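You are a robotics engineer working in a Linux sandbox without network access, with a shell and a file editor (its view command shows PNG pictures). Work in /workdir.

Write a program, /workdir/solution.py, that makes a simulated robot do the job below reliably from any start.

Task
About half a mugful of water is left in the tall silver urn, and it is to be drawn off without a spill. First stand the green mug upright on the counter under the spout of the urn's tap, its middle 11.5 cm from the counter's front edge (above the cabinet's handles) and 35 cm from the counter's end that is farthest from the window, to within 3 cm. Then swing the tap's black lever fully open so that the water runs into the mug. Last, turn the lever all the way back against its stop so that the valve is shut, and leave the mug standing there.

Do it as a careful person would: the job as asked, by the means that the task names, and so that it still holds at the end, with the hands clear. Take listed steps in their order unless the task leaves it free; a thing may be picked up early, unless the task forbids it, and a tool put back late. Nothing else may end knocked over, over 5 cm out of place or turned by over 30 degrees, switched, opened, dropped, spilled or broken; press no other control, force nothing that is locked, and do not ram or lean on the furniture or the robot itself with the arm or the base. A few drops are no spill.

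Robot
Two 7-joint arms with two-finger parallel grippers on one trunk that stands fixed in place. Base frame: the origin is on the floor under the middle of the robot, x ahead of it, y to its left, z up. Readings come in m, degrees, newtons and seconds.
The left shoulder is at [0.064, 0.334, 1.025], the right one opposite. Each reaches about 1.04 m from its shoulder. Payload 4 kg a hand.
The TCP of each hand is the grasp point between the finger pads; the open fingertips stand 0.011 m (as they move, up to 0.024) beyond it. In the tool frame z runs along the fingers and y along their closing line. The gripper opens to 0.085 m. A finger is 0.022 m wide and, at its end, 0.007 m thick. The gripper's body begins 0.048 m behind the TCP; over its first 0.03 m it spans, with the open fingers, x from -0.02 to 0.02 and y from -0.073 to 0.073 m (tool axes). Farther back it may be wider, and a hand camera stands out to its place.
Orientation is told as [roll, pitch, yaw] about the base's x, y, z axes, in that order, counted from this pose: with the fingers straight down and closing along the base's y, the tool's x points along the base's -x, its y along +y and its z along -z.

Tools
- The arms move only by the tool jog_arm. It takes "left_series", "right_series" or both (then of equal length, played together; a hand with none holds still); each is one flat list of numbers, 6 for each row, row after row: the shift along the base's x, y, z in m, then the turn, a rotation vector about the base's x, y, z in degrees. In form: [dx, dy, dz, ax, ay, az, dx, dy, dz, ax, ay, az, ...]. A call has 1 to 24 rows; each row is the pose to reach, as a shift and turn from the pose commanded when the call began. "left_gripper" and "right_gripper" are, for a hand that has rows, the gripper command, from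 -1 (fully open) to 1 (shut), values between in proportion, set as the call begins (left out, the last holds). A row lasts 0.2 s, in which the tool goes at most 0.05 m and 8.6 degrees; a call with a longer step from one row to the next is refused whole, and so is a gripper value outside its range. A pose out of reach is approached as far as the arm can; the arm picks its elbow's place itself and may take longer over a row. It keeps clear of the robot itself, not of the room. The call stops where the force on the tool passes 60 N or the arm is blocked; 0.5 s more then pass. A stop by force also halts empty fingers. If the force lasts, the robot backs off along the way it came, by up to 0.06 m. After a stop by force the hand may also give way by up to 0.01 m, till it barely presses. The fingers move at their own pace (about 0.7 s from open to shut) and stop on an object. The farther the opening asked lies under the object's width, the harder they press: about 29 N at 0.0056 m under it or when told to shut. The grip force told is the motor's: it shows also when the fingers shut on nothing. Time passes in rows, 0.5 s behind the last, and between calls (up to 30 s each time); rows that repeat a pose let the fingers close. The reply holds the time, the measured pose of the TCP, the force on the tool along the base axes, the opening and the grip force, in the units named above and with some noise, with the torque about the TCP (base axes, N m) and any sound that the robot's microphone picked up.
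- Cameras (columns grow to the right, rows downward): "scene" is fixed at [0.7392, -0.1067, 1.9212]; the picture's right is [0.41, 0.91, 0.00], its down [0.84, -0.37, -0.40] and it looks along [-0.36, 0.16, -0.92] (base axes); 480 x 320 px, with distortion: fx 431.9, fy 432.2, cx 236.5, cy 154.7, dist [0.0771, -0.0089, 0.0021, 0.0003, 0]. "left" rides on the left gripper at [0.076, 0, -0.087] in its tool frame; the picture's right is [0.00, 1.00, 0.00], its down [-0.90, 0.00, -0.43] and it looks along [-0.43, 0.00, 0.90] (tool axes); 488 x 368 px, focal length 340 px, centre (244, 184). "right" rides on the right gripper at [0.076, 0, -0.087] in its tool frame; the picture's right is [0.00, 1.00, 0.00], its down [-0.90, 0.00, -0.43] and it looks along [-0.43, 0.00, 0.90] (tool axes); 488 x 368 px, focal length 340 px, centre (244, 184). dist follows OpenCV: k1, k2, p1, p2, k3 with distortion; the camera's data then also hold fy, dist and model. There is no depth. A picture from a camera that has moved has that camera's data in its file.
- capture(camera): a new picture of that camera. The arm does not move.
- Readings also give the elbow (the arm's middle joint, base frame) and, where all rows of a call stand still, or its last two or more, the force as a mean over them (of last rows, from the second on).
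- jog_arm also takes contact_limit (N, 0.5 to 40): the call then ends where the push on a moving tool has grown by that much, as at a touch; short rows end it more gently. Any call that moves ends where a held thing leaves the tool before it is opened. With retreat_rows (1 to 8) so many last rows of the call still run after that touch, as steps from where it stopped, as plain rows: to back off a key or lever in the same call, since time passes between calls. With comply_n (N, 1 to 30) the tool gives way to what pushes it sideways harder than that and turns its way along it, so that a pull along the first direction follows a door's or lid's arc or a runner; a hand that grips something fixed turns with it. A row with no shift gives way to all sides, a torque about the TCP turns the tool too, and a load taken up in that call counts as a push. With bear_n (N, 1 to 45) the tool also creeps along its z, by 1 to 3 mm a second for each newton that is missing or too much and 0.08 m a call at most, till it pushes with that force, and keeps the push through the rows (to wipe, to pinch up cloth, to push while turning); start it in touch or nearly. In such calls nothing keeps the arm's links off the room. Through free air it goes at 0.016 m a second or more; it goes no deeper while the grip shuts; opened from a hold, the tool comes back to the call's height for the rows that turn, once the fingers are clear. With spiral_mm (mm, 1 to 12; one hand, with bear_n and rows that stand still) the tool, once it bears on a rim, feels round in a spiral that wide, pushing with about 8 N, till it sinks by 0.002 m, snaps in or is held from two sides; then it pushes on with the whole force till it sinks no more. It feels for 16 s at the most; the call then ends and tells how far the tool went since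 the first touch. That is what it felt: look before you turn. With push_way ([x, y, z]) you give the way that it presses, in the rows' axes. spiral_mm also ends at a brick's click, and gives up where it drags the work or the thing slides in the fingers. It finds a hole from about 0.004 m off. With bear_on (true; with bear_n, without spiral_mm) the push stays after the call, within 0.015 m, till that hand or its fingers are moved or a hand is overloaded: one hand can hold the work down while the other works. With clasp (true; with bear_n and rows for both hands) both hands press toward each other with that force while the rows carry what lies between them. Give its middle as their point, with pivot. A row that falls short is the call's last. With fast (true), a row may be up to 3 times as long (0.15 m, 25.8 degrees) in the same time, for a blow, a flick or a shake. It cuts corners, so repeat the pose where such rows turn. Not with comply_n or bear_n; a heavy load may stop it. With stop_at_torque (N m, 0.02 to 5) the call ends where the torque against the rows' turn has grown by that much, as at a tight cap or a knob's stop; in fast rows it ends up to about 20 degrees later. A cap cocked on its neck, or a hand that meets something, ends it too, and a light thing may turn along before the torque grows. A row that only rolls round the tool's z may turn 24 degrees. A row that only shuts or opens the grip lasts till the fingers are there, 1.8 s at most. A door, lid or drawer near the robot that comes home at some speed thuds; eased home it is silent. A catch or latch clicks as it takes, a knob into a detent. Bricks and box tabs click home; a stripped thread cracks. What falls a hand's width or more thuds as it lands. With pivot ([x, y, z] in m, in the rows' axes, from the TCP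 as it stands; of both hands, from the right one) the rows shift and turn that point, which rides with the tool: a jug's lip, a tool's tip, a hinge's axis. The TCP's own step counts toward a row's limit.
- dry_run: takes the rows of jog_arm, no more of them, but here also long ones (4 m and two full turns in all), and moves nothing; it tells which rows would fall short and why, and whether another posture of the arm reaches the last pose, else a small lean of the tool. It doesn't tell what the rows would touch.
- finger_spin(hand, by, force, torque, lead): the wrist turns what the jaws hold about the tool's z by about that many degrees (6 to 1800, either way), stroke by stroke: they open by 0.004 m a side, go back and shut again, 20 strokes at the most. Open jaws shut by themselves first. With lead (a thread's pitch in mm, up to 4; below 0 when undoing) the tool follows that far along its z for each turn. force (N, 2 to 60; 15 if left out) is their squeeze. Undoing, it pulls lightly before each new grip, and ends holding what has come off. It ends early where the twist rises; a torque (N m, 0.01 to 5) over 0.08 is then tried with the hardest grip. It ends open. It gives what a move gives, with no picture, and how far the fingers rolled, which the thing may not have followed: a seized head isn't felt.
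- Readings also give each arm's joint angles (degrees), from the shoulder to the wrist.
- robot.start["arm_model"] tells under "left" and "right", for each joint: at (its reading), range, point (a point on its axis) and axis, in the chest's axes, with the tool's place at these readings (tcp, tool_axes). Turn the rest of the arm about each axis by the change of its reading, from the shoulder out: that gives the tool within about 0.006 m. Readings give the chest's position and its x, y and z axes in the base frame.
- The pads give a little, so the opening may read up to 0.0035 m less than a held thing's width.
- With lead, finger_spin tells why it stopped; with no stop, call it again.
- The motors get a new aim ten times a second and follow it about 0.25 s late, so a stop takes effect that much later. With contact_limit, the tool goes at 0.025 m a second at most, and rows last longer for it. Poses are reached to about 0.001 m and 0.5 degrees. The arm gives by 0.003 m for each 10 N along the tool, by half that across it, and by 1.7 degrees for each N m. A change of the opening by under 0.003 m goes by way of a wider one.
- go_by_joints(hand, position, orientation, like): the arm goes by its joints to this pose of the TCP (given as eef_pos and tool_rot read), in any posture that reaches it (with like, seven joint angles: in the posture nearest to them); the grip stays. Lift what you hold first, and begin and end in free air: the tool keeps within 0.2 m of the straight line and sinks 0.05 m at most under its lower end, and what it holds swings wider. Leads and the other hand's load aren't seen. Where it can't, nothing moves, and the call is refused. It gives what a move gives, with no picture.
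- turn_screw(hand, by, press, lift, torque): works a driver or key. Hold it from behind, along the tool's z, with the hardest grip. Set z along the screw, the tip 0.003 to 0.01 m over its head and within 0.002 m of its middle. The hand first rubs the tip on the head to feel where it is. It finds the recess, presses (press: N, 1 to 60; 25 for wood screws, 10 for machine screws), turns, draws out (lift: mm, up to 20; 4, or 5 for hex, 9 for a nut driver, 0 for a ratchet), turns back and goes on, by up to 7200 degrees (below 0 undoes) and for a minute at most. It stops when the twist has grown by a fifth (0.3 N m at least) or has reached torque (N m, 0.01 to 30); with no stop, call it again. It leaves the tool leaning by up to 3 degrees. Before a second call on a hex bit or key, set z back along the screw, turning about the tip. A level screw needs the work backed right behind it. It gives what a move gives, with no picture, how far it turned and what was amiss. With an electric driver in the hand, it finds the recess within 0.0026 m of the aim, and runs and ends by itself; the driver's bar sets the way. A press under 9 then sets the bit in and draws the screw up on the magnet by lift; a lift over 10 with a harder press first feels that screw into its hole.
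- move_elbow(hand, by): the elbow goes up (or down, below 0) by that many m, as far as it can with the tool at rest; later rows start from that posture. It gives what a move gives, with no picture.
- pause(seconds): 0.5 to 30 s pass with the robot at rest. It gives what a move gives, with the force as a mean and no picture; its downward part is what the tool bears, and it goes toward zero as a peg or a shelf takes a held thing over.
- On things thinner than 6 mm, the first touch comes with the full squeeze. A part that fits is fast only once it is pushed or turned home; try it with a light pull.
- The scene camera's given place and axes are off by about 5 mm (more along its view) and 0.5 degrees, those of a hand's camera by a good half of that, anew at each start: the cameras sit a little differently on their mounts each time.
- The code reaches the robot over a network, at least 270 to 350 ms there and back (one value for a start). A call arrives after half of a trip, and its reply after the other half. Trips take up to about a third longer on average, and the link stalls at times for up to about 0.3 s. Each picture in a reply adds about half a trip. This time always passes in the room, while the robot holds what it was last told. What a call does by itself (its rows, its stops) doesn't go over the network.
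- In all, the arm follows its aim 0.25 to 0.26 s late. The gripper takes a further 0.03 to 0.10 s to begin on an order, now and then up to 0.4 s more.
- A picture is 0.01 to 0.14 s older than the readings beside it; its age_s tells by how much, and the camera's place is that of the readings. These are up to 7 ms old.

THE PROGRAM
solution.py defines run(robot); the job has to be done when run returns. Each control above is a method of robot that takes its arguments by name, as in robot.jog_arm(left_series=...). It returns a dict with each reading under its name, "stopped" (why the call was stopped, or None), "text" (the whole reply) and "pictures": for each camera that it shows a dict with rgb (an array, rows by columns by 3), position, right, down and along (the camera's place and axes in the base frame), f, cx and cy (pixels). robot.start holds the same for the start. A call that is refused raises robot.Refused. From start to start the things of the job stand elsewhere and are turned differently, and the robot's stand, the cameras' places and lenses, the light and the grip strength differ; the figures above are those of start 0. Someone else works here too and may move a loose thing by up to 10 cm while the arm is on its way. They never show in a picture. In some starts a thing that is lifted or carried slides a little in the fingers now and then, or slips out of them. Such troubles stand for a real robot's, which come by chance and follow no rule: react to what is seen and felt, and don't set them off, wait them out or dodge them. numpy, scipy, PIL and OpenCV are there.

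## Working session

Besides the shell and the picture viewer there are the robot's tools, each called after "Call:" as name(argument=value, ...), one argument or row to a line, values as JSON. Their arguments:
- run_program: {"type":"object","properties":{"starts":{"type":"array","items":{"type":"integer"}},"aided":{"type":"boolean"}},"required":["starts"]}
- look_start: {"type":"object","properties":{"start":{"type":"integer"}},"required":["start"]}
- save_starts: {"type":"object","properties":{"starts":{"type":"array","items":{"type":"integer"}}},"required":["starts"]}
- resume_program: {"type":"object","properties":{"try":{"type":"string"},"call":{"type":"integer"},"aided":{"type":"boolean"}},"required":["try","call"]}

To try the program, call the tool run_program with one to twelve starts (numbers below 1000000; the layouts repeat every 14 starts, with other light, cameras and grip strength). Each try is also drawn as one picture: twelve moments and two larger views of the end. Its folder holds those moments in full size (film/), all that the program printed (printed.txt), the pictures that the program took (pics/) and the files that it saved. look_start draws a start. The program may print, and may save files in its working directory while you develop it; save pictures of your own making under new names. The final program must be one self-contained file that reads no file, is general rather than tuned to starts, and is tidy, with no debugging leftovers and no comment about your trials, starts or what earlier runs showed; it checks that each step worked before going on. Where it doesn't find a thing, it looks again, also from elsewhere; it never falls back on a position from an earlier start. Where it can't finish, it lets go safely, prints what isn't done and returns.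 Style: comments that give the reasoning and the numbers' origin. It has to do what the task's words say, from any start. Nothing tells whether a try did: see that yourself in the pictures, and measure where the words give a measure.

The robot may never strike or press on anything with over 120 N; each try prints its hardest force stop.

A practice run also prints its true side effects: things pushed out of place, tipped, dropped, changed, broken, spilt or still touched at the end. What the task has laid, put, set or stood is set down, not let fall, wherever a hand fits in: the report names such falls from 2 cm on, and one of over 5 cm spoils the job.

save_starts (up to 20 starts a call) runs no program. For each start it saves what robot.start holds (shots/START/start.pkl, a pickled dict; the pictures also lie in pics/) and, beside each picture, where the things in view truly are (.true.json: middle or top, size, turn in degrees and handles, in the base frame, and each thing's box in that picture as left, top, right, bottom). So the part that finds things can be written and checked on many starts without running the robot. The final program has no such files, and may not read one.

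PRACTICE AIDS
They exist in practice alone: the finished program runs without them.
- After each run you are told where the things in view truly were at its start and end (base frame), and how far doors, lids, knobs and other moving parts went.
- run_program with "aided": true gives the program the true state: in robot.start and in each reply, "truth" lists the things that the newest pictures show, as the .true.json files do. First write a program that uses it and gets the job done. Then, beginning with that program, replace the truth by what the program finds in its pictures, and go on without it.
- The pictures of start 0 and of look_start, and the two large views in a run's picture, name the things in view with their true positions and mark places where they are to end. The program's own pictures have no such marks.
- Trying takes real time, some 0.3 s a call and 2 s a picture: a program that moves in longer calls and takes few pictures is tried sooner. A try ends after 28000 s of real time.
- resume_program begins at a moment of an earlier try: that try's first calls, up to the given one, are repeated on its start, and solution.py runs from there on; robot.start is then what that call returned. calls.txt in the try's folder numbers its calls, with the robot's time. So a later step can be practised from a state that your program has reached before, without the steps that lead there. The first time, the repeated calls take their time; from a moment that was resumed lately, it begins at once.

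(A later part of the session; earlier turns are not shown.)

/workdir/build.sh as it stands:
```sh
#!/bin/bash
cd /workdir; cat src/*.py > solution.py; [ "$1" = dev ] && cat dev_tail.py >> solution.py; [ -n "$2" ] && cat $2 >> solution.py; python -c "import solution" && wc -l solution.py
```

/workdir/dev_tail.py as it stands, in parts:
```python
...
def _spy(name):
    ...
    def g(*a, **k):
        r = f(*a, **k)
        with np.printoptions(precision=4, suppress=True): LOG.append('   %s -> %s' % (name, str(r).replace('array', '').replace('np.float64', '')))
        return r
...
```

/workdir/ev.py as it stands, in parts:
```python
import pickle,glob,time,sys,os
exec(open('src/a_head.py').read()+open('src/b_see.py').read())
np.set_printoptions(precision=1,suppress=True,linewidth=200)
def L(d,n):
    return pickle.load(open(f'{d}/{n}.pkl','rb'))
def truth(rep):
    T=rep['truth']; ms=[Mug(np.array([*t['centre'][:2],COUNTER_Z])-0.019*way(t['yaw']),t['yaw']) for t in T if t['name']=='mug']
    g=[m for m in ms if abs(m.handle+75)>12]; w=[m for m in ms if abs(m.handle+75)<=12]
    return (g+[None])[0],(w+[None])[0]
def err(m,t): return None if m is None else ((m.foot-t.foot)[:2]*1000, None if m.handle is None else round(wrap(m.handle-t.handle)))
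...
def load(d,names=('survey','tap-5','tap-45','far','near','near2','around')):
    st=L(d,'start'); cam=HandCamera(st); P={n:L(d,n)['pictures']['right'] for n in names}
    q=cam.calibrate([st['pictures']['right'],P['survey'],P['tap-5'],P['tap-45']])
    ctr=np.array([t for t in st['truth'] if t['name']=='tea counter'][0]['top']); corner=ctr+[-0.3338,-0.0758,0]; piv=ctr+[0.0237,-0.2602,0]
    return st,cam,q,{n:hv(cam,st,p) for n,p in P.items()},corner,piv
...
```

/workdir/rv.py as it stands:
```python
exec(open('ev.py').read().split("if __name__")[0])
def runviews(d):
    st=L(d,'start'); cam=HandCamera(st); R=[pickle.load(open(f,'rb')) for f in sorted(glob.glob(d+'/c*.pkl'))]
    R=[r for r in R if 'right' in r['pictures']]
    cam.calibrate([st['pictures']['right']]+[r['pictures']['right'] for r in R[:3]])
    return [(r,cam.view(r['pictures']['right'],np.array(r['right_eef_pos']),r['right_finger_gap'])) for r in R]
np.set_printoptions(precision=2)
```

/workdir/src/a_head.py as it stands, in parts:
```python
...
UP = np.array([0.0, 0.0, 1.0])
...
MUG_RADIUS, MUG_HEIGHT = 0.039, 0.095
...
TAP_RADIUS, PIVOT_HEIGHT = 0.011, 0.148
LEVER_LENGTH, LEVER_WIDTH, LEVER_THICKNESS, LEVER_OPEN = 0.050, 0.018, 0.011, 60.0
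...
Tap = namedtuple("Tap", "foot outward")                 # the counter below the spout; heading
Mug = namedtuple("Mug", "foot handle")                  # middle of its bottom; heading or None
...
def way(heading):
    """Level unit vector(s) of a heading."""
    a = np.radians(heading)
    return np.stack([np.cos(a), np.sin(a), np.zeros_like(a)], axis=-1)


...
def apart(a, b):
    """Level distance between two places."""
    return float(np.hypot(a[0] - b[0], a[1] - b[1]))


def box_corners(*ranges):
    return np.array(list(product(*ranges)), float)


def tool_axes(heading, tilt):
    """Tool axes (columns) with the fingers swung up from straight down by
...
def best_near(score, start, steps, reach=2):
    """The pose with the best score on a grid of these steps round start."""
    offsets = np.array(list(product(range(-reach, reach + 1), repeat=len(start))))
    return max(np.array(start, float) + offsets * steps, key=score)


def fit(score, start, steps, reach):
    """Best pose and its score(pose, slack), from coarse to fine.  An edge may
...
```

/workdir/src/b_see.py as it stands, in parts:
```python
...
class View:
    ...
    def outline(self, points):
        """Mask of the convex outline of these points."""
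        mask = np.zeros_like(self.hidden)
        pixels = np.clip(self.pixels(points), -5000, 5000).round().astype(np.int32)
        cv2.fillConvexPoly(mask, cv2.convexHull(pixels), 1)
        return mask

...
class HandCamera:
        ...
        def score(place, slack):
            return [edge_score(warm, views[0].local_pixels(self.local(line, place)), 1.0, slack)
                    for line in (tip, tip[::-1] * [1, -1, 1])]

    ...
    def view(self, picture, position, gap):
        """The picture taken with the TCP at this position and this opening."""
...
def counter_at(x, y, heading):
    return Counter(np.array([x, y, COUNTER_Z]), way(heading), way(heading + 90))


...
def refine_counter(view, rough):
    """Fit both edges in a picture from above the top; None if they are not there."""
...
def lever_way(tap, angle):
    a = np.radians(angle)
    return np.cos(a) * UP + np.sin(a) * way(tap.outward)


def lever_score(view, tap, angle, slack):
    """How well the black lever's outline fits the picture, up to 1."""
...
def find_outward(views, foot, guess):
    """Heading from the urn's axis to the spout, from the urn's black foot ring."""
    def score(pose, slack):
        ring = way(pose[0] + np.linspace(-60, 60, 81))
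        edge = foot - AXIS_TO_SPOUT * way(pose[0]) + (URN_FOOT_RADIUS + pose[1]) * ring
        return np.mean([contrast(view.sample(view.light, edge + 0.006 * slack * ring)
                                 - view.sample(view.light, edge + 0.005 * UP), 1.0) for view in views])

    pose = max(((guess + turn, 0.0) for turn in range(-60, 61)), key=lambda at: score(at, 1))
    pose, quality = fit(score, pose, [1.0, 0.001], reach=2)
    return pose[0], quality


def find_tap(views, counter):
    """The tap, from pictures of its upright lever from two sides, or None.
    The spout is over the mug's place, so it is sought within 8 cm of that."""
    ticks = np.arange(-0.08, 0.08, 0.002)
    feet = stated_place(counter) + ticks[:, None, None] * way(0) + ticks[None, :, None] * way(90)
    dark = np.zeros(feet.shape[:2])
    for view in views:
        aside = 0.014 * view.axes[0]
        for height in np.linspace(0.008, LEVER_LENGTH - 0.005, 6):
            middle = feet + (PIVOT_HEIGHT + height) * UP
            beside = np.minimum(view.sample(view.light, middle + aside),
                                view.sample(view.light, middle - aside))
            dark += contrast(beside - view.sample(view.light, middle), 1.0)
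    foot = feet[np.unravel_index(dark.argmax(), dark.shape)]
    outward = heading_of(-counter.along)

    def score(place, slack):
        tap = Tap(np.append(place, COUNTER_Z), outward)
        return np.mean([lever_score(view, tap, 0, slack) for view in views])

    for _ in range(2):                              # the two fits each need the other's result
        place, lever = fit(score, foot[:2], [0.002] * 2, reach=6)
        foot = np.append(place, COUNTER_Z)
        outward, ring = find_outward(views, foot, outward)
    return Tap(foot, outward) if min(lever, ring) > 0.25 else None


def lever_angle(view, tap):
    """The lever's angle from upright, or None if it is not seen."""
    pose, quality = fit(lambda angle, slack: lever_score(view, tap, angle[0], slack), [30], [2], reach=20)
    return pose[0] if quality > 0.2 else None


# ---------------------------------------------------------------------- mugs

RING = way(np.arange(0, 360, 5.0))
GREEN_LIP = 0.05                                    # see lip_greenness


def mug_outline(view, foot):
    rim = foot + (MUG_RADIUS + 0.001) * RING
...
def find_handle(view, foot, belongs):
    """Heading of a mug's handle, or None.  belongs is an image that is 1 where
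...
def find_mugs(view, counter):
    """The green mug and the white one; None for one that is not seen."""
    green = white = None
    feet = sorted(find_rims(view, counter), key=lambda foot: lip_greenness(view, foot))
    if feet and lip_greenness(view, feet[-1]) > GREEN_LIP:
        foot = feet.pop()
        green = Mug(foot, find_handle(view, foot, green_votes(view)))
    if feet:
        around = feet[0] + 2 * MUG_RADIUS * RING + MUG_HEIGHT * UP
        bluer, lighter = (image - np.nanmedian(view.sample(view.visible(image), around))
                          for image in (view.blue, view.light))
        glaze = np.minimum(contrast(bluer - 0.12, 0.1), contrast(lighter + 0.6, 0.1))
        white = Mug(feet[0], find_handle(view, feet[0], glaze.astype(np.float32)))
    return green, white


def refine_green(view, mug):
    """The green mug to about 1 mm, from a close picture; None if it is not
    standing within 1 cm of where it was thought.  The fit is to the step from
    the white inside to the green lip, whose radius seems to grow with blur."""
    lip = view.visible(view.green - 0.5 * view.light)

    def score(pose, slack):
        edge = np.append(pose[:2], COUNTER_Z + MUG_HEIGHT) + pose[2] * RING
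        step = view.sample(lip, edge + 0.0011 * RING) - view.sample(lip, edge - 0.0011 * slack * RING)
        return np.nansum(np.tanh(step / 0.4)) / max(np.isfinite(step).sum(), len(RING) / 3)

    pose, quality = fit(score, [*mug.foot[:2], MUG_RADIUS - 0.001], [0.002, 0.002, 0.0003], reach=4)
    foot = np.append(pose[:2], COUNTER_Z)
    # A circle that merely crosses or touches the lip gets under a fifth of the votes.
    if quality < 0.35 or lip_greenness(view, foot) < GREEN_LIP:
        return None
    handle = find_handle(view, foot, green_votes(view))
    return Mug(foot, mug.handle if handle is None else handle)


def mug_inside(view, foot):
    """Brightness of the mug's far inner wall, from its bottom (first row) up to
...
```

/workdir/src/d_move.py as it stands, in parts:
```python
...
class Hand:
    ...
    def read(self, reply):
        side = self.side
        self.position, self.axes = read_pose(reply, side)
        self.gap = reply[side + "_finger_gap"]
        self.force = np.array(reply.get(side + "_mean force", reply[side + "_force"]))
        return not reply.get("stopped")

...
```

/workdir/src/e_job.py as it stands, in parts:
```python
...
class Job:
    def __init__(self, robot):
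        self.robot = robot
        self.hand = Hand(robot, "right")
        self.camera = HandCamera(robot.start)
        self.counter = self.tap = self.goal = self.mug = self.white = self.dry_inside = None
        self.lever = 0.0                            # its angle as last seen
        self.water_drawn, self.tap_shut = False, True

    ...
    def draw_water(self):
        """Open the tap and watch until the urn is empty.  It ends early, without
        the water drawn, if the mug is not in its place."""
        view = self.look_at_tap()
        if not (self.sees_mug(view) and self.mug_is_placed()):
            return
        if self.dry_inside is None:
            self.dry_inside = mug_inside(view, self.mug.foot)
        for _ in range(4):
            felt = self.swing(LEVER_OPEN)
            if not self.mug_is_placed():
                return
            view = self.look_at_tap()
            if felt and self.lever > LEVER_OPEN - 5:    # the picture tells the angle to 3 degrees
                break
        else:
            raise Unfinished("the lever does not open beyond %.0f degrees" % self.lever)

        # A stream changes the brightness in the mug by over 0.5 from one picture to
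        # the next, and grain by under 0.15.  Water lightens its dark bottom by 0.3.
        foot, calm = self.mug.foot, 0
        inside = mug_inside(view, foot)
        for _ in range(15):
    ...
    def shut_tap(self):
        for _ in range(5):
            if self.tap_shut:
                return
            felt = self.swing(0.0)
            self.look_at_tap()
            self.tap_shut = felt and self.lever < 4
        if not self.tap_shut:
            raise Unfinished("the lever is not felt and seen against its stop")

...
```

```bash
cd /workdir && python - <<'EOF'
def sub(fn,*pairs):
    s=open(fn).read()
    for a,b in pairs:
        assert s.count(a)==1,(fn,a,s.count(a))
        s=s.replace(a,b)
    open(fn,'w').write(s)
sub('src/b_see.py',
('''    pose, quality = fit(score, [*mug.foot[:2], MUG_RADIUS - 0.001], [0.002, 0.002, 0.0003], reach=4)
''','''    radius = MUG_RADIUS - 0.0012
    place, _ = fit(lambda at, slack: score([*at, radius], slack), mug.foot[:2], [0.0015] * 2, reach=6)
    pose = best_near(lambda at: score(at, 1), [*place, radius], [0.0004, 0.0004, 0.0003], reach=4)
'''),
('if quality < 0.35 or lip_greenness','if score(pose, 1) < 0.35 or lip_greenness'),
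('''    """Heading from the urn's axis to the spout, from the urn's black foot ring."""''',
 '''    """Heading from the urn's axis to the spout, from the urn's black foot ring.
    That is only 3 mm wide in the pictures, so its radius is left free."""'''),
('''    pose = max(((guess + turn, 0.0) for turn in range(-60, 61)), key=lambda at: score(at, 1))
''','''    pose = max(product(guess + np.arange(-50, 51), np.arange(-0.006, 0.007, 0.002)),
               key=lambda at: score(at, 1))
'''),
('''        white = Mug(feet[0], find_handle(view, feet[0], glaze.astype(np.float32)))
''','''        top = counter.corner + box_corners((0, 0.6), (0, 0.6)) @ [counter.along, counter.inward]
        glaze[view.outline(top) == 0] = np.nan      # things on the floor may be as blue
        white = Mug(feet[0], find_handle(view, feet[0], glaze.astype(np.float32)))
'''))
EOF
cat > dbg.py <<'EOF'
from ev import *
from rv import runviews
rng=np.random.default_rng(0); bad=0;n=0;E=[];miss=0
for d in sorted(glob.glob('runs/014*')+glob.glob('runs/015*')+glob.glob('runs/016*')):
    RV=runviews(d); st=L(d,'start')
    top=np.array([t for t in st['truth'] if t['name']=='tea counter'][0]['top']); c=counter_at(*(top+[-0.325,-0.074,0])[:2],-45)
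    t0=time.time(); sides=[RV[1][1],RV[2][1]]; t=find_tap(sides,c); t1=time.time()-t0
    out=[d[5:], t and ((t.foot-top-[0.0237,-0.2602,0])[:2]*1000, round(t.outward-155,1), round(float(find_outward(sides,t.foot,150)[1]),2), round(float(np.mean([lever_score(v,t,0,1) for v in sides])),2)), round(t1,1)]
    for i,(r,v) in enumerate(RV):
        G,W=truth(r)
        if (i==0 or r['who'].startswith('survey')) and W:
            g,w=find_mugs(v,c); out.append(w and err(w,W)[1])
        if 'sees_mug' in r['who'] and G:
            g0=refine_green(v,G)
            if not g0: miss+=1; out.append('miss '+r['who'][9:18]); continue
            E.append(apart(g0.foot,G.foot))
            g=refine_green(v,g0._replace(foot=g0.foot+rng.uniform(0,0.009)*way(rng.uniform(0,360)))); n+=1
            if g is None or apart(g.foot,g0.foot)>0.001: bad+=1; out.append(('conv',g and round(apart(g.foot,g0.foot),4)))
    print(*out)
print(bad,n,miss,np.percentile(E,[50,90,99,100])*1000)
EOF
time python dbg.py | sed 's/np.float64//g; s/array//g'
```

```text
014_start1 (([-0.9 , -0.47]), (0.5), 0.57, 0.42) 0.4 -1 1
014_start10 (([ 0.35, -0.47]), (0.2), 0.57, 0.34) 0.4 1
014_start11 (([-2.9 , -0.72]), (0.2), 0.61, 0.38) 0.4 5
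014_start12 (([-1.9 , -0.47]), (0.4), 0.63, 0.4) 0.5 3
014_start13 (([-2.4 , -0.72]), (0.9), 0.52, 0.4) 0.5 1
014_start14 (([-2.15,  0.03]), (0.6), 0.49, 0.35) 0.4 -1 1 -3
014_start2 (([-2.4 , -1.22]), (0.5), 0.53, 0.38) 0.4 5
014_start4 (([-1.65, -0.72]), (0.4), 0.44, 0.35) 0.5 -3 1
014_start5 (([-1.9 , -0.97]), (0.5), 0.6, 0.37) 0.5 -1 1
014_start7 (([-2.9 ,  1.78]), (-0.4), 0.52, 0.36) 0.4 -1
014_start8 (([-1.9 , -0.22]), (0.6), 0.51, 0.39) 0.5 1
014_start9 (([ 0.6 , -1.72]), (0.4), 0.45, 0.34) 0.4 1 ('conv', 0.001)
015_start3 (([0.35, 0.03]), (0.1), 0.61, 0.41) 0.5 1 1 1 3
015_start5 (([-2.15, -0.22]), (0.4), 0.6, 0.38) 0.5 1 1 1 -3
015_start6 (([-0.4 , -0.47]), (0.0), 0.67, 0.43) 0.5 1 1 1 1
016_start19 (([-2.65,  0.53]), (0.5), 0.56, 0.41) 0.5 -1 1
016_start22 (([-2.65,  0.03]), (0.4), 0.56, 0.38) 0.5 1 -1
016_start28 (([-2.15, -1.22]), (0.4), 0.6, 0.42) 0.5 3 1
016_start30 (([-2.15,  1.78]), (-0.4), 0.55, 0.4) 0.5 None 5
016_start32 (([-2.4 ,  2.28]), (-0.8), 0.51, 0.37) 0.4 1 1 1
016_start33 (([-2.15, -1.22]), (0.4), 0.63, 0.41) 0.5 1 1
016_start39 (([-2.4 ,  2.28]), (-0.1), 0.5, 0.34) 0.5 3 3 5 1
016_start41 (([-2.65, -1.47]), (0.2), 0.57, 0.37) 0.5 1 1
016_start43 (([-0.65,  1.78]), (-0.4), 0.55, 0.38) 0.4 -3 3
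016_start47 (([-1.4 , -1.47]), (0.5), 0.55, 0.39) 0.4 1 1
016_start52 (([-2.65,  0.53]), (0.4), 0.61, 0.39) 0.5 3 3
016_start54 (([-0.4 , -0.72]), (0.2), 0.61, 0.32) 0.5 5 1 5
1 289 0 [1.12 1.74 2.53 3.  ]
real	1m27.651s
user	1m26.976s
sys	0m0.389s
```

```bash
cd /workdir && python - <<'EOF'
s=open('src/b_see.py').read()
a='    return Tap(foot, outward) if min(lever, ring) > 0.25 else None\n'
assert a in s
open('src/b_see.py','w').write(s.replace(a,'    return Tap(foot, outward) if lever > 0.2 and ring > 0.3 else None\n'))
EOF
cat > marg.py <<'EOF'
from ev import *
from rv import runviews
import ev
_fit=ev.fit; Q=[]
def spy(*a,**k):
    r=_fit(*a,**k); Q.append(r[1]); return r
ev.fit=spy; import rv; rv.fit=spy
for d in sorted(sum([glob.glob('runs/%s*'%p) for p in sys.argv[1:]],[])):
    Q.clear(); RV=runviews(d); qc=Q[0]/2; st=L(d,'start')
    top=np.array([t for t in st['truth'] if t['name']=='tea counter'][0]['top']); c=counter_at(*(top+[-0.325,-0.074,0])[:2],-45)
    refine_counter(RV[0][1],c); qe=Q[-1]/2
    t=find_tap([RV[1][1],RV[2][1]],c); out=[]; dry=None; ins=None; W=[]
    for r,v in RV:
        if r['who'].startswith('look_at_tap'):
            a=lever_angle(v,t); out.append('%s(%.2f)'%(a and round(a),Q[-1]))
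            if 'draw_water' in r['who']:
                G,_=truth(r); foot=refine_green(v,G).foot; ins=mug_inside(v,foot)
                if dry is None: dry=ins
        elif r['who'].startswith('draw_water'):
            b,ins=ins,mug_inside(v,foot); W.append('%.2f'%np.abs(ins-b).max())
    print(d[5:],'cal %.2f edge %.2f'%(qc,qe),*out,'| change',*W,'| haze',ins is not None and round(float((ins-dry)[:4].mean()),2))
EOF
python marg.py 014 015 016
```

```text
014_start1 cal 0.69 edge 0.69 0(0.41) 59(0.56) 0(0.41) | change 0.17 0.08 | haze 0.29
014_start10 cal 0.66 edge 0.71 2(0.37) 61(0.46) 3(0.42) | change 0.07 0.04 | haze 0.39
014_start11 cal 0.70 edge 0.60 -2(0.35) 54(0.50) 57(0.54) -1(0.40) | change 0.07 0.07 | haze 0.36
014_start12 cal 0.69 edge 0.74 -2(0.34) 58(0.59) -2(0.38) | change 0.20 0.05 | haze 0.39
014_start13 cal 0.68 edge 0.71 -2(0.34) 58(0.46) -2(0.39) | change 0.06 0.03 | haze 0.34
014_start14 cal 0.62 edge 0.61 0(0.27) 59(0.50) 0(0.35) | change 0.07 0.06 | haze 0.32
014_start2 cal 0.63 edge 0.40 -2(0.29) 58(0.38) -1(0.28) | change 0.04 0.03 | haze 0.31
014_start4 cal 0.63 edge 0.46 0(0.34) 59(0.50) 1(0.33) | change 0.03 0.02 | haze 0.36
014_start5 cal 0.68 edge 0.71 | change | haze False
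014_start7 cal 0.60 edge 0.67 -1(0.44) 56(0.45) -1(0.45) | change 0.03 0.02 | haze 0.3
014_start8 cal 0.69 edge 0.72 0(0.35) 58(0.47) 0(0.32) | change 0.05 0.03 | haze 0.34
014_start9 cal 0.59 edge 0.62 2(0.45) 61(0.47) 2(0.44) | change 0.03 0.03 | haze 0.42
015_start3 cal 0.75 edge 0.74 1(0.48) 60(0.66) 0(0.43) | change 0.09 0.09 | haze 0.41
015_start5 cal 0.69 edge 0.72 -2(0.33) 58(0.53) 0(0.37) | change 0.06 0.06 | haze 0.36
015_start6 cal 0.66 edge 0.73 2(0.51) 60(0.63) 2(0.53) | change 0.04 0.05 | haze 0.32
016_start19 cal 0.63 edge 0.73 -2(0.36) 57(0.38) None(0.15) | change 0.05 0.02 | haze 0.35
016_start22 cal 0.70 edge 0.68 -2(0.28) 57(0.49) -2(0.38) | change 0.10 0.05 | haze 0.38
016_start28 cal 0.69 edge 0.68 -2(0.32) 59(0.59) -1(0.44) | change 0.08 0.04 | haze 0.33
016_start30 cal 0.68 edge 0.49 -1(0.48) 56(0.47) 0(0.38) | change 0.04 0.05 | haze 0.36
016_start32 cal 0.68 edge 0.64 1(0.41) 57(0.59) 0(0.45) | change 0.04 0.05 | haze 0.18
016_start33 cal 0.68 edge 0.71 0(0.37) 60(0.52) 0(0.38) | change 0.07 0.05 | haze 0.23
016_start39 cal 0.65 edge 0.50 -1(0.48) 56(0.48) -2(0.44) | change 0.04 0.02 | haze 0.33
016_start41 cal 0.69 edge 0.72 0(0.32) 58(0.49) -2(0.30) | change 0.08 0.03 | haze 0.23
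016_start43 cal 0.68 edge 0.71 -1(0.46) 57(0.51) -2(0.35) | change 0.10 0.06 | haze 0.47
016_start47 cal 0.69 edge 0.71 0(0.35) 59(0.57) 0(0.41) | change 0.06 0.03 | haze 0.4
016_start52 cal 0.70 edge 0.73 -2(0.39) 57(0.50) 0(0.36) -2(0.36) | change 0.06 0.03 | haze 0.38
016_start54 cal 0.67 edge 0.72 3(0.45) 62(0.39) 62(0.39) 3(0.43) | change 0.06 0.05 | haze 0.22
```

```bash
cd /workdir && python - <<'EOF'
s=open('src/b_see.py').read()
old=s[s.index("def lever_angle(view, tap):"):s.index("# ---------------------------------------------------------------------- mugs")]
new='''def lever_angle(view, tap):
    """The lever's angle from upright, or None if it is not seen.  It may be a
    few mm aside of where it was found, as the light urn gives way to the hand."""
    def score(pose, slack):
        foot = tap.foot + pose[1] * way(tap.outward + 90)
        return lever_score(view, Tap(foot, tap.outward), pose[0], slack)

    start = max(product(range(-10, 71, 4), (-0.004, 0.0, 0.004)), key=lambda at: score(at, 4))
    pose, quality = fit(score, start, [2, 0.002], reach=2)
    return pose[0] if quality > 0.2 else None


'''
open('src/b_see.py','w').write(s.replace(old,new))
EOF
python marg.py 014 015 016 | cut -d'|' -f1 | awk '{$2=$3=$4=$5=""; print}'
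```

```text
014_start1     1(0.49) 58(0.61) 2(0.47)
014_start10     2(0.41) 61(0.48) 3(0.43)
014_start11     0(0.45) 54(0.56) 56(0.56) 0(0.48)
014_start12     -1(0.46) 58(0.61) 0(0.48)
014_start13     0(0.50) 57(0.54) 0(0.47)
014_start14     0(0.41) 59(0.52) 1(0.41)
014_start2     -1(0.45) 57(0.57) 0.0(0.42)
014_start4     2(0.41) 59(0.52) 2(0.40)
014_start5    
014_start7     -2(0.45) 56(0.54) -1(0.45)
014_start8     0(0.41) 58(0.56) 0(0.40)
014_start9     2(0.47) 61(0.49) 3(0.45)
015_start3     2(0.48) 60(0.68) 0(0.45)
015_start5     0(0.42) 58(0.59) 1(0.42)
015_start6     1(0.53) 60(0.63) 2(0.53)
016_start19     -1(0.45) 57(0.55) 0(0.42)
016_start22     0(0.47) 57(0.54) -2(0.47)
016_start28     0(0.45) 59(0.62) 0(0.50)
016_start30     -1(0.49) 56(0.55) 0(0.41)
016_start32     1(0.41) 58(0.63) 0(0.45)
016_start33     0(0.45) 60(0.60) 0(0.46)
016_start39     0(0.49) 56(0.55) -2(0.48)
016_start41     1(0.41) 58(0.58) 0(0.40)
016_start43     -2(0.48) 58(0.61) -1(0.46)
016_start47     0(0.45) 59(0.63) 1(0.48)
016_start52     -1(0.44) 57(0.55) 0(0.43) -2(0.41)
016_start54     3(0.48) 61(0.46) 61(0.45) 3(0.45)
```

```bash
cd /workdir && python - <<'EOF'
def sub(fn,*pairs):
    s=open(fn).read()
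    for a,b in pairs:
        assert s.count(a)==1,(fn,a,s.count(a))
        s=s.replace(a,b)
    open(fn,'w').write(s)
sub('src/e_job.py',
('''        self.counter = self.tap = self.goal = self.mug = self.white = self.dry_inside = None
        self.lever = 0.0                            # its angle as last seen
''','''        self.counter = self.tap = self.goal = self.mug = self.white = None
        self.lever = 0.0                            # its angle as last seen
        self.shut_angle = self.dry_inside = None    # lever and mug as seen before any water ran
'''),
('''            self.dry_inside = mug_inside(view, self.mug.foot)
''','''            self.shut_angle, self.dry_inside = self.lever, mug_inside(view, self.mug.foot)
'''),
('''            if felt and self.lever > LEVER_OPEN - 5:    # the picture tells the angle to 3 degrees
''','''            # A pixel at the lever's end is 1 degree; the touch tells the last few.
            if felt and self.lever - self.shut_angle > LEVER_OPEN - 5:
'''),
('felt and self.lever < 4','felt and self.lever - self.shut_angle < 3.5'))
EOF
./build.sh dev; python - <<'EOF'
import pickle,glob
for f in sorted(glob.glob('/workdir/runs/014_start11/c*.pkl')):
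    r=pickle.load(open(f,'rb'))
    if r['who'].startswith('look_at_tap'): print([t for t in r['truth'] if 'lever' in t['name']])
EOF
```

```text
1077 solution.py
[{'name': 'urn tap lever', 'centre': [0.589, -0.19, 1.098], 'handles': [[0.589, -0.19, 1.111]], 'moves': 'turns', 'axis': [-0.42, -0.91, 0.0], 'pivot': [0.589, -0.19, 1.073], 'now': 0.0, 'shut_open': [0.0, 60.0]}]
[{'name': 'urn tap lever', 'centre': [0.57, -0.181, 1.087], 'handles': [[0.56, -0.177, 1.094]], 'moves': 'turns', 'axis': [-0.42, -0.91, 0.0], 'pivot': [0.589, -0.19, 1.073], 'now': 57.0, 'shut_open': [0.0, 60.0]}]
[{'name': 'urn tap lever', 'centre': [0.569, -0.181, 1.086], 'handles': [[0.559, -0.176, 1.092]], 'moves': 'turns', 'axis': [-0.42, -0.91, 0.0], 'pivot': [0.589, -0.19, 1.073], 'now': 60.0, 'shut_open': [0.0, 60.0]}]
[{'name': 'urn tap lever', 'centre': [0.589, -0.19, 1.098], 'handles': [[0.589, -0.19, 1.111]], 'moves': 'turns', 'axis': [-0.42, -0.91, 0.0], 'pivot': [0.589, -0.19, 1.073], 'now': -0.0, 'shut_open': [0.0, 60.0]}]
```

Call:
run_program(
  starts=[101,202,303,404,505,606,707,808,909,1010,1111,1212],
  aided=false,
)

```text
start 101: the program ran to its end; ended at 196 s after 94 calls; force stops 0; side effects: none; picture: runs/017_start101/film.png
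truly, at the start (base frame, m): mug middle [0.475, 0.137, 0.972], turned -115.0 degrees; tea counter top [0.53, 0.106, 0.925], turned -135.0 degrees; urn tap lever middle [0.554, -0.154, 1.098], turned to 0.0 degrees (shut 0.0, open 60.0); mug middle [0.401, 0.009, 0.972], turned -75.0 degrees; urn heat dial middle [0.62, -0.119, 0.976], turned to 180.0 degrees (shut 180.0, open 0.0); urn middle [0.681, -0.214, 1.2], turned -115.0 degrees; urn lid middle [0.704, -0.225, 1.492], turned -115.0 degrees
truly, at the end (base frame, m): mug middle [0.525, -0.134, 0.972], turned 155.0 degrees; tea counter top [0.53, 0.106, 0.925], turned -135.0 degrees; urn tap lever middle [0.554, -0.154, 1.098], turned to -0.0 degrees (shut 0.0, open 60.0); mug middle [0.401, 0.009, 0.972], turned -75.0 degrees; urn heat dial middle [0.62, -0.119, 0.976], turned to 180.0 degrees (shut 180.0, open 0.0); urn middle [0.681, -0.214, 1.2], turned -115.0 degrees; urn cord middle [0.811, 0.088, 0.945]; urn lid middle [0.704, -0.224, 1.492], turned -115.0 degrees
truly, parts that move: urn tap lever turns from 0 (shut) to 60 (open) degrees: 0 at the start, 0 to 60 on the way, -0 at the end; urn heat dial turns from 180 (shut) to 0 (open) degrees: 180 at the start, 180 to 180 on the way, 180 at the end; wooden cabinet drawer slides from 0 (shut) to 475 (open) mm: 0 at the start, 0 to 0 on the way, 0 at the end
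Done: the water is in the green mug under the spout, and the tap is shut.

start 202: the program ran to its end; ended at 191 s after 88 calls; force stops 0; side effects: none; picture: runs/017_start202/film.png
truly, at the start (base frame, m): mug middle [0.634, 0.138, 0.972], turned -115.0 degrees; tea counter top [0.601, 0.106, 0.925], turned -135.0 degrees; urn tap lever middle [0.624, -0.154, 1.098], turned to 0.0 degrees (shut 0.0, open 60.0); mug middle [0.475, 0.006, 0.972], turned -75.0 degrees
truly, at the end (base frame, m): mug middle [0.596, -0.137, 0.972], turned 159.0 degrees; tea counter top [0.601, 0.106, 0.925], turned -135.0 degrees; urn tap lever middle [0.625, -0.153, 1.098], turned to -0.0 degrees (shut 0.0, open 60.0); mug middle [0.475, 0.006, 0.972], turned -75.0 degrees; urn heat dial middle [0.691, -0.119, 0.976], turned to 180.0 degrees (shut 180.0, open 0.0); urn middle [0.752, -0.213, 1.2], turned -115.0 degrees; urn cord middle [0.882, 0.088, 0.945]; urn lid middle [0.775, -0.224, 1.492], turned -115.0 degrees
truly, parts that move: urn tap lever turns from 0 (shut) to 60 (open) degrees: 0 at the start, 0 to 60 on the way, -0 at the end; urn heat dial turns from 180 (shut) to 0 (open) degrees: 180 at the start, 180 to 180 on the way, 180 at the end; wooden cabinet drawer slides from 0 (shut) to 475 (open) mm: 0 at the start, 0 to 0 on the way, 0 at the end
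Done: the water is in the green mug under the spout, and the tap is shut.

start 303: the program ran to its end; ended at 196 s after 89 calls; force stops 0; side effects: none; picture: runs/017_start303/film.png
truly, at the start (base frame, m): mug middle [0.571, 0.159, 0.972], turned -115.0 degrees; tea counter top [0.566, 0.071, 0.925], turned -135.0 degrees; urn tap lever middle [0.589, -0.19, 1.098], turned to 0.0 degrees (shut 0.0, open 60.0); mug middle [0.457, -0.047, 0.972], turned -75.0 degrees; urn heat dial middle [0.655, -0.155, 0.976], turned to 180.0 degrees (shut 180.0, open 0.0)
truly, at the end (base frame, m): mug middle [0.562, -0.174, 0.972], turned 163.0 degrees; tea counter top [0.566, 0.071, 0.925], turned -135.0 degrees; urn tap lever middle [0.589, -0.19, 1.098], turned to -0.0 degrees (shut 0.0, open 60.0); mug middle [0.457, -0.047, 0.972], turned -75.0 degrees; urn heat dial middle [0.655, -0.155, 0.976], turned to 180.0 degrees (shut 180.0, open 0.0); urn middle [0.716, -0.249, 1.2], turned -115.0 degrees; urn cord middle [0.847, 0.053, 0.945]; urn lid middle [0.739, -0.26, 1.492], turned -115.0 degrees
truly, parts that move: urn tap lever turns from 0 (shut) to 60 (open) degrees: 0 at the start, 0 to 60 on the way, -0 at the end; urn heat dial turns from 180 (shut) to 0 (open) degrees: 180 at the start, 180 to 180 on the way, 180 at the end; wooden cabinet drawer slides from 0 (shut) to 475 (open) mm: 0 at the start, 0 to 0 on the way, 0 at the end
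Done: the water is in the green mug under the spout, and the tap is shut.

start 404: the program ran to its end; ended at 212 s after 95 calls; force stops 0; side effects: none; picture: runs/017_start404/film.png
truly, at the start (base frame, m): mug middle [0.59, 0.231, 0.972], turned -115.0 degrees; tea counter top [0.601, 0.106, 0.925], turned -135.0 degrees; urn tap lever middle [0.624, -0.154, 1.098], turned to 0.0 degrees (shut 0.0, open 60.0); mug middle [0.393, 0.012, 0.972], turned -75.0 degrees
truly, at the end (base frame, m): mug middle [0.596, -0.136, 0.972], turned 156.0 degrees; tea counter top [0.601, 0.106, 0.925], turned -135.0 degrees; urn tap lever middle [0.624, -0.154, 1.098], turned to -0.0 degrees (shut 0.0, open 60.0); mug middle [0.393, 0.012, 0.972], turned -75.0 degrees; urn heat dial middle [0.69, -0.119, 0.976], turned to 180.0 degrees (shut 180.0, open 0.0); urn middle [0.752, -0.214, 1.2], turned -115.0 degrees; urn cord middle [0.882, 0.088, 0.945]; urn lid middle [0.775, -0.224, 1.492], turned -115.0 degrees
truly, parts that move: urn tap lever turns from 0 (shut) to 60 (open) degrees: 0 at the start, 0 to 60 on the way, -0 at the end; urn heat dial turns from 180 (shut) to 0 (open) degrees: 180 at the start, 180 to 180 on the way, 180 at the end; wooden cabinet drawer slides from 0 (shut) to 475 (open) mm: 0 at the start, 0 to 0 on the way, 0 at the end
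Done: the water is in the green mug under the spout, and the tap is shut.

start 505: the program ran to its end; ended at 204 s after 92 calls; force stops 0; side effects: none; picture: runs/017_start505/film.png
truly, at the start (base frame, m): mug middle [0.555, 0.182, 0.972], turned -115.0 degrees; tea counter top [0.53, 0.106, 0.925], turned -135.0 degrees; urn tap lever middle [0.554, -0.154, 1.098], turned to 0.0 degrees (shut 0.0, open 60.0); mug middle [0.384, 0.074, 0.972], turned -75.0 degrees; urn heat dial middle [0.62, -0.119, 0.976], turned to 180.0 degrees (shut 180.0, open 0.0); urn middle [0.681, -0.214, 1.2], turned -115.0 degrees
truly, at the end (base frame, m): mug middle [0.527, -0.135, 0.972], turned 155.0 degrees; tea counter top [0.53, 0.106, 0.925], turned -135.0 degrees; urn tap lever middle [0.553, -0.155, 1.098], turned to 0.0 degrees (shut 0.0, open 60.0); mug middle [0.384, 0.074, 0.972], turned -75.0 degrees; urn heat dial middle [0.62, -0.12, 0.976], turned to 180.0 degrees (shut 180.0, open 0.0); urn middle [0.681, -0.214, 1.2], turned -115.0 degrees; urn cord middle [0.811, 0.088, 0.945]; urn lid middle [0.704, -0.225, 1.492], turned -115.0 degrees
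truly, parts that move: urn tap lever turns from 0 (shut) to 60 (open) degrees: 0 at the start, 0 to 60 on the way, 0 at the end; urn heat dial turns from 180 (shut) to 0 (open) degrees: 180 at the start, 180 to 180 on the way, 180 at the end; wooden cabinet drawer slides from 0 (shut) to 475 (open) mm: 0 at the start, 0 to 0 on the way, 0 at the end
Done: the water is in the green mug under the spout, and the tap is shut.

start 606: the program ran to its end; ended at 198 s after 90 calls; force stops 0; side effects: none; picture: runs/017_start606/film.png
truly, at the start (base frame, m): mug middle [0.536, 0.117, 0.972], turned -115.0 degrees; tea counter top [0.601, 0.035, 0.925], turned -135.0 degrees; urn tap lever middle [0.624, -0.225, 1.098], turned to 0.0 degrees (shut 0.0, open 60.0); mug middle [0.458, -0.048, 0.972], turned -75.0 degrees
truly, at the end (base frame, m): mug middle [0.594, -0.201, 0.972], turned 153.0 degrees; tea counter top [0.601, 0.035, 0.925], turned -135.0 degrees; urn tap lever middle [0.625, -0.224, 1.098], turned to 0.0 degrees (shut 0.0, open 60.0); mug middle [0.458, -0.048, 0.972], turned -75.0 degrees; urn heat dial middle [0.691, -0.19, 0.976], turned to 180.0 degrees (shut 180.0, open 0.0); urn middle [0.752, -0.284, 1.2], turned -115.0 degrees; urn cord middle [0.882, 0.017, 0.945]; urn lid middle [0.775, -0.295, 1.492], turned -115.0 degrees
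truly, parts that move: urn tap lever turns from 0 (shut) to 60 (open) degrees: 0 at the start, 0 to 60 on the way, 0 at the end; urn heat dial turns from 180 (shut) to 0 (open) degrees: 180 at the start, 180 to 180 on the way, 180 at the end; wooden cabinet drawer slides from 0 (shut) to 475 (open) mm: 0 at the start, 0 to 0 on the way, 0 at the end
Done: the water is in the green mug under the spout, and the tap is shut.

start 707: the program ran to its end; ended at 212 s after 100 calls; force stops 0; side effects: none; picture: runs/017_start707/film.png
truly, at the start (base frame, m): mug middle [0.577, 0.137, 0.972], turned -115.0 degrees; tea counter top [0.566, 0.071, 0.925], turned -135.0 degrees; urn tap lever middle [0.589, -0.19, 1.098], turned to 0.0 degrees (shut 0.0, open 60.0); mug middle [0.447, -0.037, 0.972], turned -75.0 degrees
truly, at the end (base frame, m): mug middle [0.558, -0.173, 0.972], turned 158.0 degrees; tea counter top [0.566, 0.071, 0.925], turned -135.0 degrees; urn tap lever middle [0.589, -0.19, 1.098], turned to 0.0 degrees (shut 0.0, open 60.0); mug middle [0.447, -0.037, 0.972], turned -75.0 degrees; urn heat dial middle [0.655, -0.155, 0.976], turned to 180.0 degrees (shut 180.0, open 0.0); urn middle [0.716, -0.249, 1.2], turned -115.0 degrees; urn cord middle [0.847, 0.053, 0.945]; urn lid middle [0.739, -0.26, 1.492], turned -115.0 degrees
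truly, parts that move: urn tap lever turns from 0 (shut) to 60 (open) degrees: 0 at the start, 0 to 60 on the way, 0 at the end; urn heat dial turns from 180 (shut) to 0 (open) degrees: 180 at the start, 180 to 180 on the way, 180 at the end; wooden cabinet drawer slides from 0 (shut) to 475 (open) mm: 0 at the start, 0 to 0 on the way, 0 at the end
Done: the water is in the green mug under the spout, and the tap is shut.

start 808: the program ran to its end; ended at 232 s after 111 calls; force stops 0; side effects: none; picture: runs/017_start808/film.png
truly, at the start (base frame, m): mug middle [0.593, 0.107, 0.972], turned -115.0 degrees; tea counter top [0.53, 0.106, 0.925], turned -135.0 degrees; urn tap lever middle [0.554, -0.154, 1.098], turned to 0.0 degrees (shut 0.0, open 60.0); mug middle [0.415, -0.005, 0.972], turned -75.0 degrees; urn heat dial middle [0.62, -0.119, 0.976], turned to 180.0 degrees (shut 180.0, open 0.0); urn middle [0.681, -0.214, 1.2], turned -115.0 degrees
truly, at the end (base frame, m): mug middle [0.522, -0.135, 0.972], turned 162.0 degrees; tea counter top [0.53, 0.106, 0.925], turned -135.0 degrees; urn tap lever middle [0.553, -0.155, 1.098], turned to 0.1 degrees (shut 0.0, open 60.0); mug middle [0.415, -0.005, 0.972], turned -75.0 degrees; urn heat dial middle [0.62, -0.12, 0.976], turned to 180.0 degrees (shut 180.0, open 0.0); urn middle [0.681, -0.214, 1.2], turned -115.0 degrees; urn cord middle [0.811, 0.088, 0.945]; urn lid middle [0.704, -0.225, 1.492], turned -115.0 degrees
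truly, parts that move: urn tap lever turns from 0 (shut) to 60 (open) degrees: 0 at the start, 0 to 60 on the way, 0.1 at the end; urn heat dial turns from 180 (shut) to 0 (open) degrees: 180 at the start, 180 to 180 on the way, 180 at the end; wooden cabinet drawer slides from 0 (shut) to 475 (open) mm: 0 at the start, 0 to 0 on the way, 0 at the end
Done: the water is in the green mug under the spout, and the tap is shut.

start 909: the program ran to its end; ended at 195 s after 89 calls; force stops 0; side effects: none; picture: runs/017_start909/film.png
truly, at the start (base frame, m): mug middle [0.538, 0.151, 0.972], turned -115.0 degrees; tea counter top [0.566, 0.071, 0.925], turned -135.0 degrees; urn tap lever middle [0.589, -0.19, 1.098], turned to 0.0 degrees (shut 0.0, open 60.0); mug middle [0.432, -0.021, 0.972], turned -75.0 degrees; urn heat dial middle [0.655, -0.155, 0.976], turned to 180.0 degrees (shut 180.0, open 0.0)
truly, at the end (base frame, m): mug middle [0.561, -0.17, 0.972], turned 159.0 degrees; tea counter top [0.566, 0.071, 0.925], turned -135.0 degrees; urn tap lever middle [0.589, -0.19, 1.098], turned to -0.0 degrees (shut 0.0, open 60.0); mug middle [0.432, -0.021, 0.972], turned -75.0 degrees; urn heat dial middle [0.655, -0.155, 0.976], turned to 180.0 degrees (shut 180.0, open 0.0); urn middle [0.716, -0.249, 1.2], turned -115.0 degrees; urn cord middle [0.847, 0.053, 0.945]; urn lid middle [0.739, -0.26, 1.492], turned -115.0 degrees
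truly, parts that move: urn tap lever turns from 0 (shut) to 60 (open) degrees: 0 at the start, 0 to 60 on the way, -0 at the end; urn heat dial turns from 180 (shut) to 0 (open) degrees: 180 at the start, 180 to 180 on the way, 180 at the end; wooden cabinet drawer slides from 0 (shut) to 475 (open) mm: 0 at the start, 0 to 0 on the way, 0 at the end
Done: the water is in the green mug under the spout, and the tap is shut.

start 1010: the program ran to its end; ended at 191 s after 87 calls; force stops 0; side effects: none; picture: runs/017_start1010/film.png
truly, at the start (base frame, m): mug middle [0.478, 0.134, 0.972], turned -115.0 degrees; tea counter top [0.566, 0.071, 0.925], turned -135.0 degrees; urn tap lever middle [0.589, -0.19, 1.098], turned to 0.0 degrees (shut 0.0, open 60.0); mug middle [0.338, -0.043, 0.972], turned -75.0 degrees
truly, at the end (base frame, m): mug middle [0.561, -0.168, 0.972], turned 153.0 degrees; tea counter top [0.566, 0.071, 0.925], turned -135.0 degrees; urn tap lever middle [0.589, -0.19, 1.098], turned to 0.0 degrees (shut 0.0, open 60.0); urn heat dial middle [0.655, -0.155, 0.976], turned to 180.0 degrees (shut 180.0, open 0.0); mug middle [0.338, -0.043, 0.972], turned -75.0 degrees; urn middle [0.716, -0.249, 1.2], turned -115.0 degrees; urn cord middle [0.847, 0.053, 0.945]; urn lid middle [0.739, -0.26, 1.492], turned -115.0 degrees
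truly, parts that move: urn tap lever turns from 0 (shut) to 60 (open) degrees: 0 at the start, 0 to 60 on the way, 0 at the end; urn heat dial turns from 180 (shut) to 0 (open) degrees: 180 at the start, 180 to 180 on the way, 180 at the end; wooden cabinet drawer slides from 0 (shut) to 475 (open) mm: 0 at the start, 0 to 0 on the way, 0 at the end
Done: the water is in the green mug under the spout, and the tap is shut.

start 1111: the program ran to its end; ended at 195 s after 92 calls; force stops 0; side effects: none; picture: runs/017_start1111/film.png
truly, at the start (base frame, m): mug middle [0.475, 0.194, 0.972], turned -115.0 degrees; tea counter top [0.53, 0.106, 0.925], turned -135.0 degrees; urn tap lever middle [0.554, -0.154, 1.098], turned to 0.0 degrees (shut 0.0, open 60.0); mug middle [0.385, 0.025, 0.972], turned -75.0 degrees; urn heat dial middle [0.62, -0.119, 0.976], turned to 180.0 degrees (shut 180.0, open 0.0); urn middle [0.681, -0.214, 1.2], turned -115.0 degrees
truly, at the end (base frame, m): mug middle [0.524, -0.134, 0.972], turned 157.0 degrees; tea counter top [0.53, 0.106, 0.925], turned -135.0 degrees; urn tap lever middle [0.554, -0.154, 1.098], turned to 0.0 degrees (shut 0.0, open 60.0); mug middle [0.385, 0.025, 0.972], turned -75.0 degrees; urn heat dial middle [0.62, -0.119, 0.976], turned to 180.0 degrees (shut 180.0, open 0.0); urn middle [0.681, -0.213, 1.2], turned -115.0 degrees; urn cord middle [0.811, 0.088, 0.945]; urn lid middle [0.704, -0.224, 1.492], turned -115.0 degrees
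truly, parts that move: urn tap lever turns from 0 (shut) to 60 (open) degrees: 0 at the start, 0 to 60 on the way, 0 at the end; urn heat dial turns from 180 (shut) to 0 (open) degrees: 180 at the start, 180 to 180 on the way, 180 at the end; wooden cabinet drawer slides from 0 (shut) to 475 (open) mm: 0 at the start, 0 to 0 on the way, 0 at the end
Done: the water is in the green mug under the spout, and the tap is shut.

start 1212: the program ran to its end; ended at 194 s after 91 calls; force stops 0; side effects: none; picture: runs/017_start1212/film.png
truly, at the start (base frame, m): mug middle [0.564, 0.176, 0.972], turned -115.0 degrees; tea counter top [0.53, 0.106, 0.925], turned -135.0 degrees; urn tap lever middle [0.554, -0.154, 1.098], turned to 0.0 degrees (shut 0.0, open 60.0); mug middle [0.389, 0.079, 0.972], turned -75.0 degrees; urn heat dial middle [0.62, -0.119, 0.976], turned to 180.0 degrees (shut 180.0, open 0.0); urn middle [0.681, -0.214, 1.2], turned -115.0 degrees; urn lid middle [0.704, -0.224, 1.492], turned -115.0 degrees
truly, at the end (base frame, m): mug middle [0.526, -0.137, 0.972], turned 157.0 degrees; tea counter top [0.53, 0.106, 0.925], turned -135.0 degrees; urn tap lever middle [0.553, -0.155, 1.098], turned to 0.0 degrees (shut 0.0, open 60.0); mug middle [0.389, 0.079, 0.972], turned -75.0 degrees; urn heat dial middle [0.619, -0.12, 0.976], turned to 180.0 degrees (shut 180.0, open 0.0); urn middle [0.681, -0.214, 1.2], turned -115.0 degrees; urn cord middle [0.811, 0.088, 0.945]; urn lid middle [0.704, -0.225, 1.492], turned -115.0 degrees
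truly, parts that move: urn tap lever turns from 0 (shut) to 60 (open) degrees: 0 at the start, 0 to 60 on the way, 0 at the end; urn heat dial turns from 180 (shut) to 0 (open) degrees: 180 at the start, 180 to 180 on the way, 180 at the end; wooden cabinet drawer slides from 0 (shut) to 475 (open) mm: 0 at the start, 0 to 0 on the way, 0 at the end
Done: the water is in the green mug under the spout, and the tap is shut.
```

```bash
cd /workdir && cat > ph.py <<'EOF'
import re,glob,sys,numpy as np,json
exec(open('src/a_head.py').read()+open('src/b_see.py').read())
for d in sorted(sum([glob.glob('runs/%s*'%p) for p in sys.argv[1:]],[])):
    txt=open(d+'/log.txt').read()
    m=re.findall(r'find_tap -> Tap\(foot=\(\[(.*?)\]\), outward=\((.*?)\)',txt)
    tap=Tap(np.array(eval(m[-1][0])),float(m[-1][1])); axes=tool_axes(tap.outward+180,67)
    centre = tap.foot + PIVOT_HEIGHT * UP - axes @ [-0.008, 0.0, 0.019]
    rows=[];cur=[]
    for l in txt.split('\n'):
        if 'press_home' in l:
            p,_,F=[np.array(eval(x)) for x in re.findall(r'\[[^\]]*\]',l)[:3]]
            sense=-1 if 'shut_tap' in l else 1; arm=p-centre; a=np.degrees(np.arctan2(arm@way(tap.outward),arm[2]))
            cur.append('%.0f:%.1f'%(a,-F@(sense*lever_way(tap,a+90))))
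        elif cur: rows.append(('S ' if sense<0 else 'O ')+' '.join(cur[-5:])); cur=[]
    print(d[5:].ljust(14),' | '.join(rows))
EOF
python ph.py 014_start11 016 017
```

```text
014_start11    O 61:5.3 64:6.3 67:5.3 70:6.1 73:5.6 | O 57:2.4 57:2.4 59:2.5 60:4.0 60:7.1 | S 2:3.6 1:3.8 -2:3.5 -3:6.8 -3:10.1
016_start19    O 57:3.2 59:3.4 63:4.0 63:6.6 63:7.7 | S 1:3.4 -0:3.3 -5:3.4 -5:6.4 -5:9.1
016_start22    O 58:3.9 60:4.3 62:4.3 63:5.4 63:8.4 | S 4:3.9 2:3.8 -1:3.8 -4:3.8 -5:7.8
016_start28    O 57:2.4 60:2.6 62:2.3 63:4.2 64:8.3 | S 5:2.6 2:2.1 -1:2.6 -3:3.8 -3:8.4
016_start30    O 55:4.4 58:3.9 61:4.0 61:6.3 61:9.1 | S -2:3.1 -5:3.9 -6:4.5 -6:6.6 -6:9.9
016_start32    O 61:2.8 63:2.6 63:2.4 65:5.2 65:7.4 | S 1:2.1 -2:2.3 -5:2.3 -6:3.1 -6:7.8
016_start33    O 59:3.2 60:3.4 64:3.2 64:5.5 64:8.1 | S 1:3.3 -1:3.4 -3:4.0 -3:5.9 -3:10.6
016_start39    O 57:3.1 59:3.3 63:3.0 63:4.7 63:8.1 | S -2:2.3 -6:2.5 -7:3.3 -7:6.0 -7:10.1
016_start41    O 55:3.2 58:2.8 59:3.8 59:4.9 59:7.5 | S 3:3.9 1:4.0 -0:4.0 -1:5.5 -2:7.7
016_start43    O 60:3.1 63:3.3 64:3.5 64:6.1 63:9.8 | S 0:2.9 -2:2.9 -3:4.8 -4:6.3 -4:8.6
016_start47    O 57:3.8 59:3.7 61:4.5 63:5.6 63:8.1 | S 4:3.7 2:3.7 -1:4.0 -2:4.9 -2:7.2
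016_start52    O 57:1.7 58:2.3 58:3.9 59:6.6 59:8.0 | S -6:1.5 -9:3.0 -9:5.4 -9:6.5 -12:6.9 | S -3:2.0 -4:7.1
016_start54    O 67:3.2 69:3.5 71:3.7 72:3.6 72:6.1 | O 65:1.0 65:4.8 65:5.9 65:7.6 | S 5:3.5 0:2.9 -1:5.5 -1:6.6 -1:9.9
017_start101   O 61:2.9 63:2.9 64:5.1 64:6.8 64:10.1 | S 1:2.6 -1:2.7 -4:2.3 -5:5.3 -5:7.6
017_start1010  O 58:2.0 60:2.9 62:3.2 62:6.1 62:7.7 | S 2:2.9 -1:2.6 -3:2.8 -4:3.6 -5:7.3
017_start1111  O 60:2.4 63:2.2 63:4.8 63:6.9 66:7.9 | S -3:2.0 -5:2.0 -7:2.8 -7:5.3 -8:8.2
017_start1212  O 61:2.8 62:4.4 62:5.9 62:6.9 63:10.1 | S 4:2.5 1:2.4 -2:2.6 -2:5.6 -2:7.4
017_start202   O 59:3.1 62:3.3 63:4.5 63:5.7 63:9.1 | S 5:3.0 2:3.3 1:3.2 -1:4.0 -1:8.0
017_start303   O 60:3.2 63:3.3 64:3.7 64:5.5 65:7.7 | S 6:3.4 3:3.5 2:5.5 2:7.9
017_start404   O 59:3.0 60:3.4 64:3.6 64:4.2 64:9.5 | S 1:2.7 -1:2.4 -3:2.3 -6:2.5 -6:7.7
017_start505   O 61:2.7 64:2.7 66:3.2 66:4.9 66:8.4 | S 3:3.0 1:2.9 -1:3.5 -1:5.5 -1:9.0
017_start606   O 58:3.2 60:3.7 63:3.4 64:5.4 64:8.4 | S -0:2.8 -1:3.0 -5:3.5 -5:5.0 -5:8.2
017_start707   O 65:4.1 68:3.8 69:4.3 69:6.7 70:10.7 | S 1:2.5 -2:2.5 -5:2.7 -6:3.5 -6:7.4
017_start808   O 63:2.0 65:3.1 65:5.7 66:6.7 70:7.1 | S -5:3.8 -5:6.3 -9:6.6 -12:6.2 -14:6.0 | S 1:1.2 1:6.5 -2:6.9 -4:7.3
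017_start909   O 58:3.9 62:4.2 64:4.0 65:6.4 65:8.5 | S 3:3.0 -0:3.3 -3:3.2 -4:3.7 -4:7.4
```

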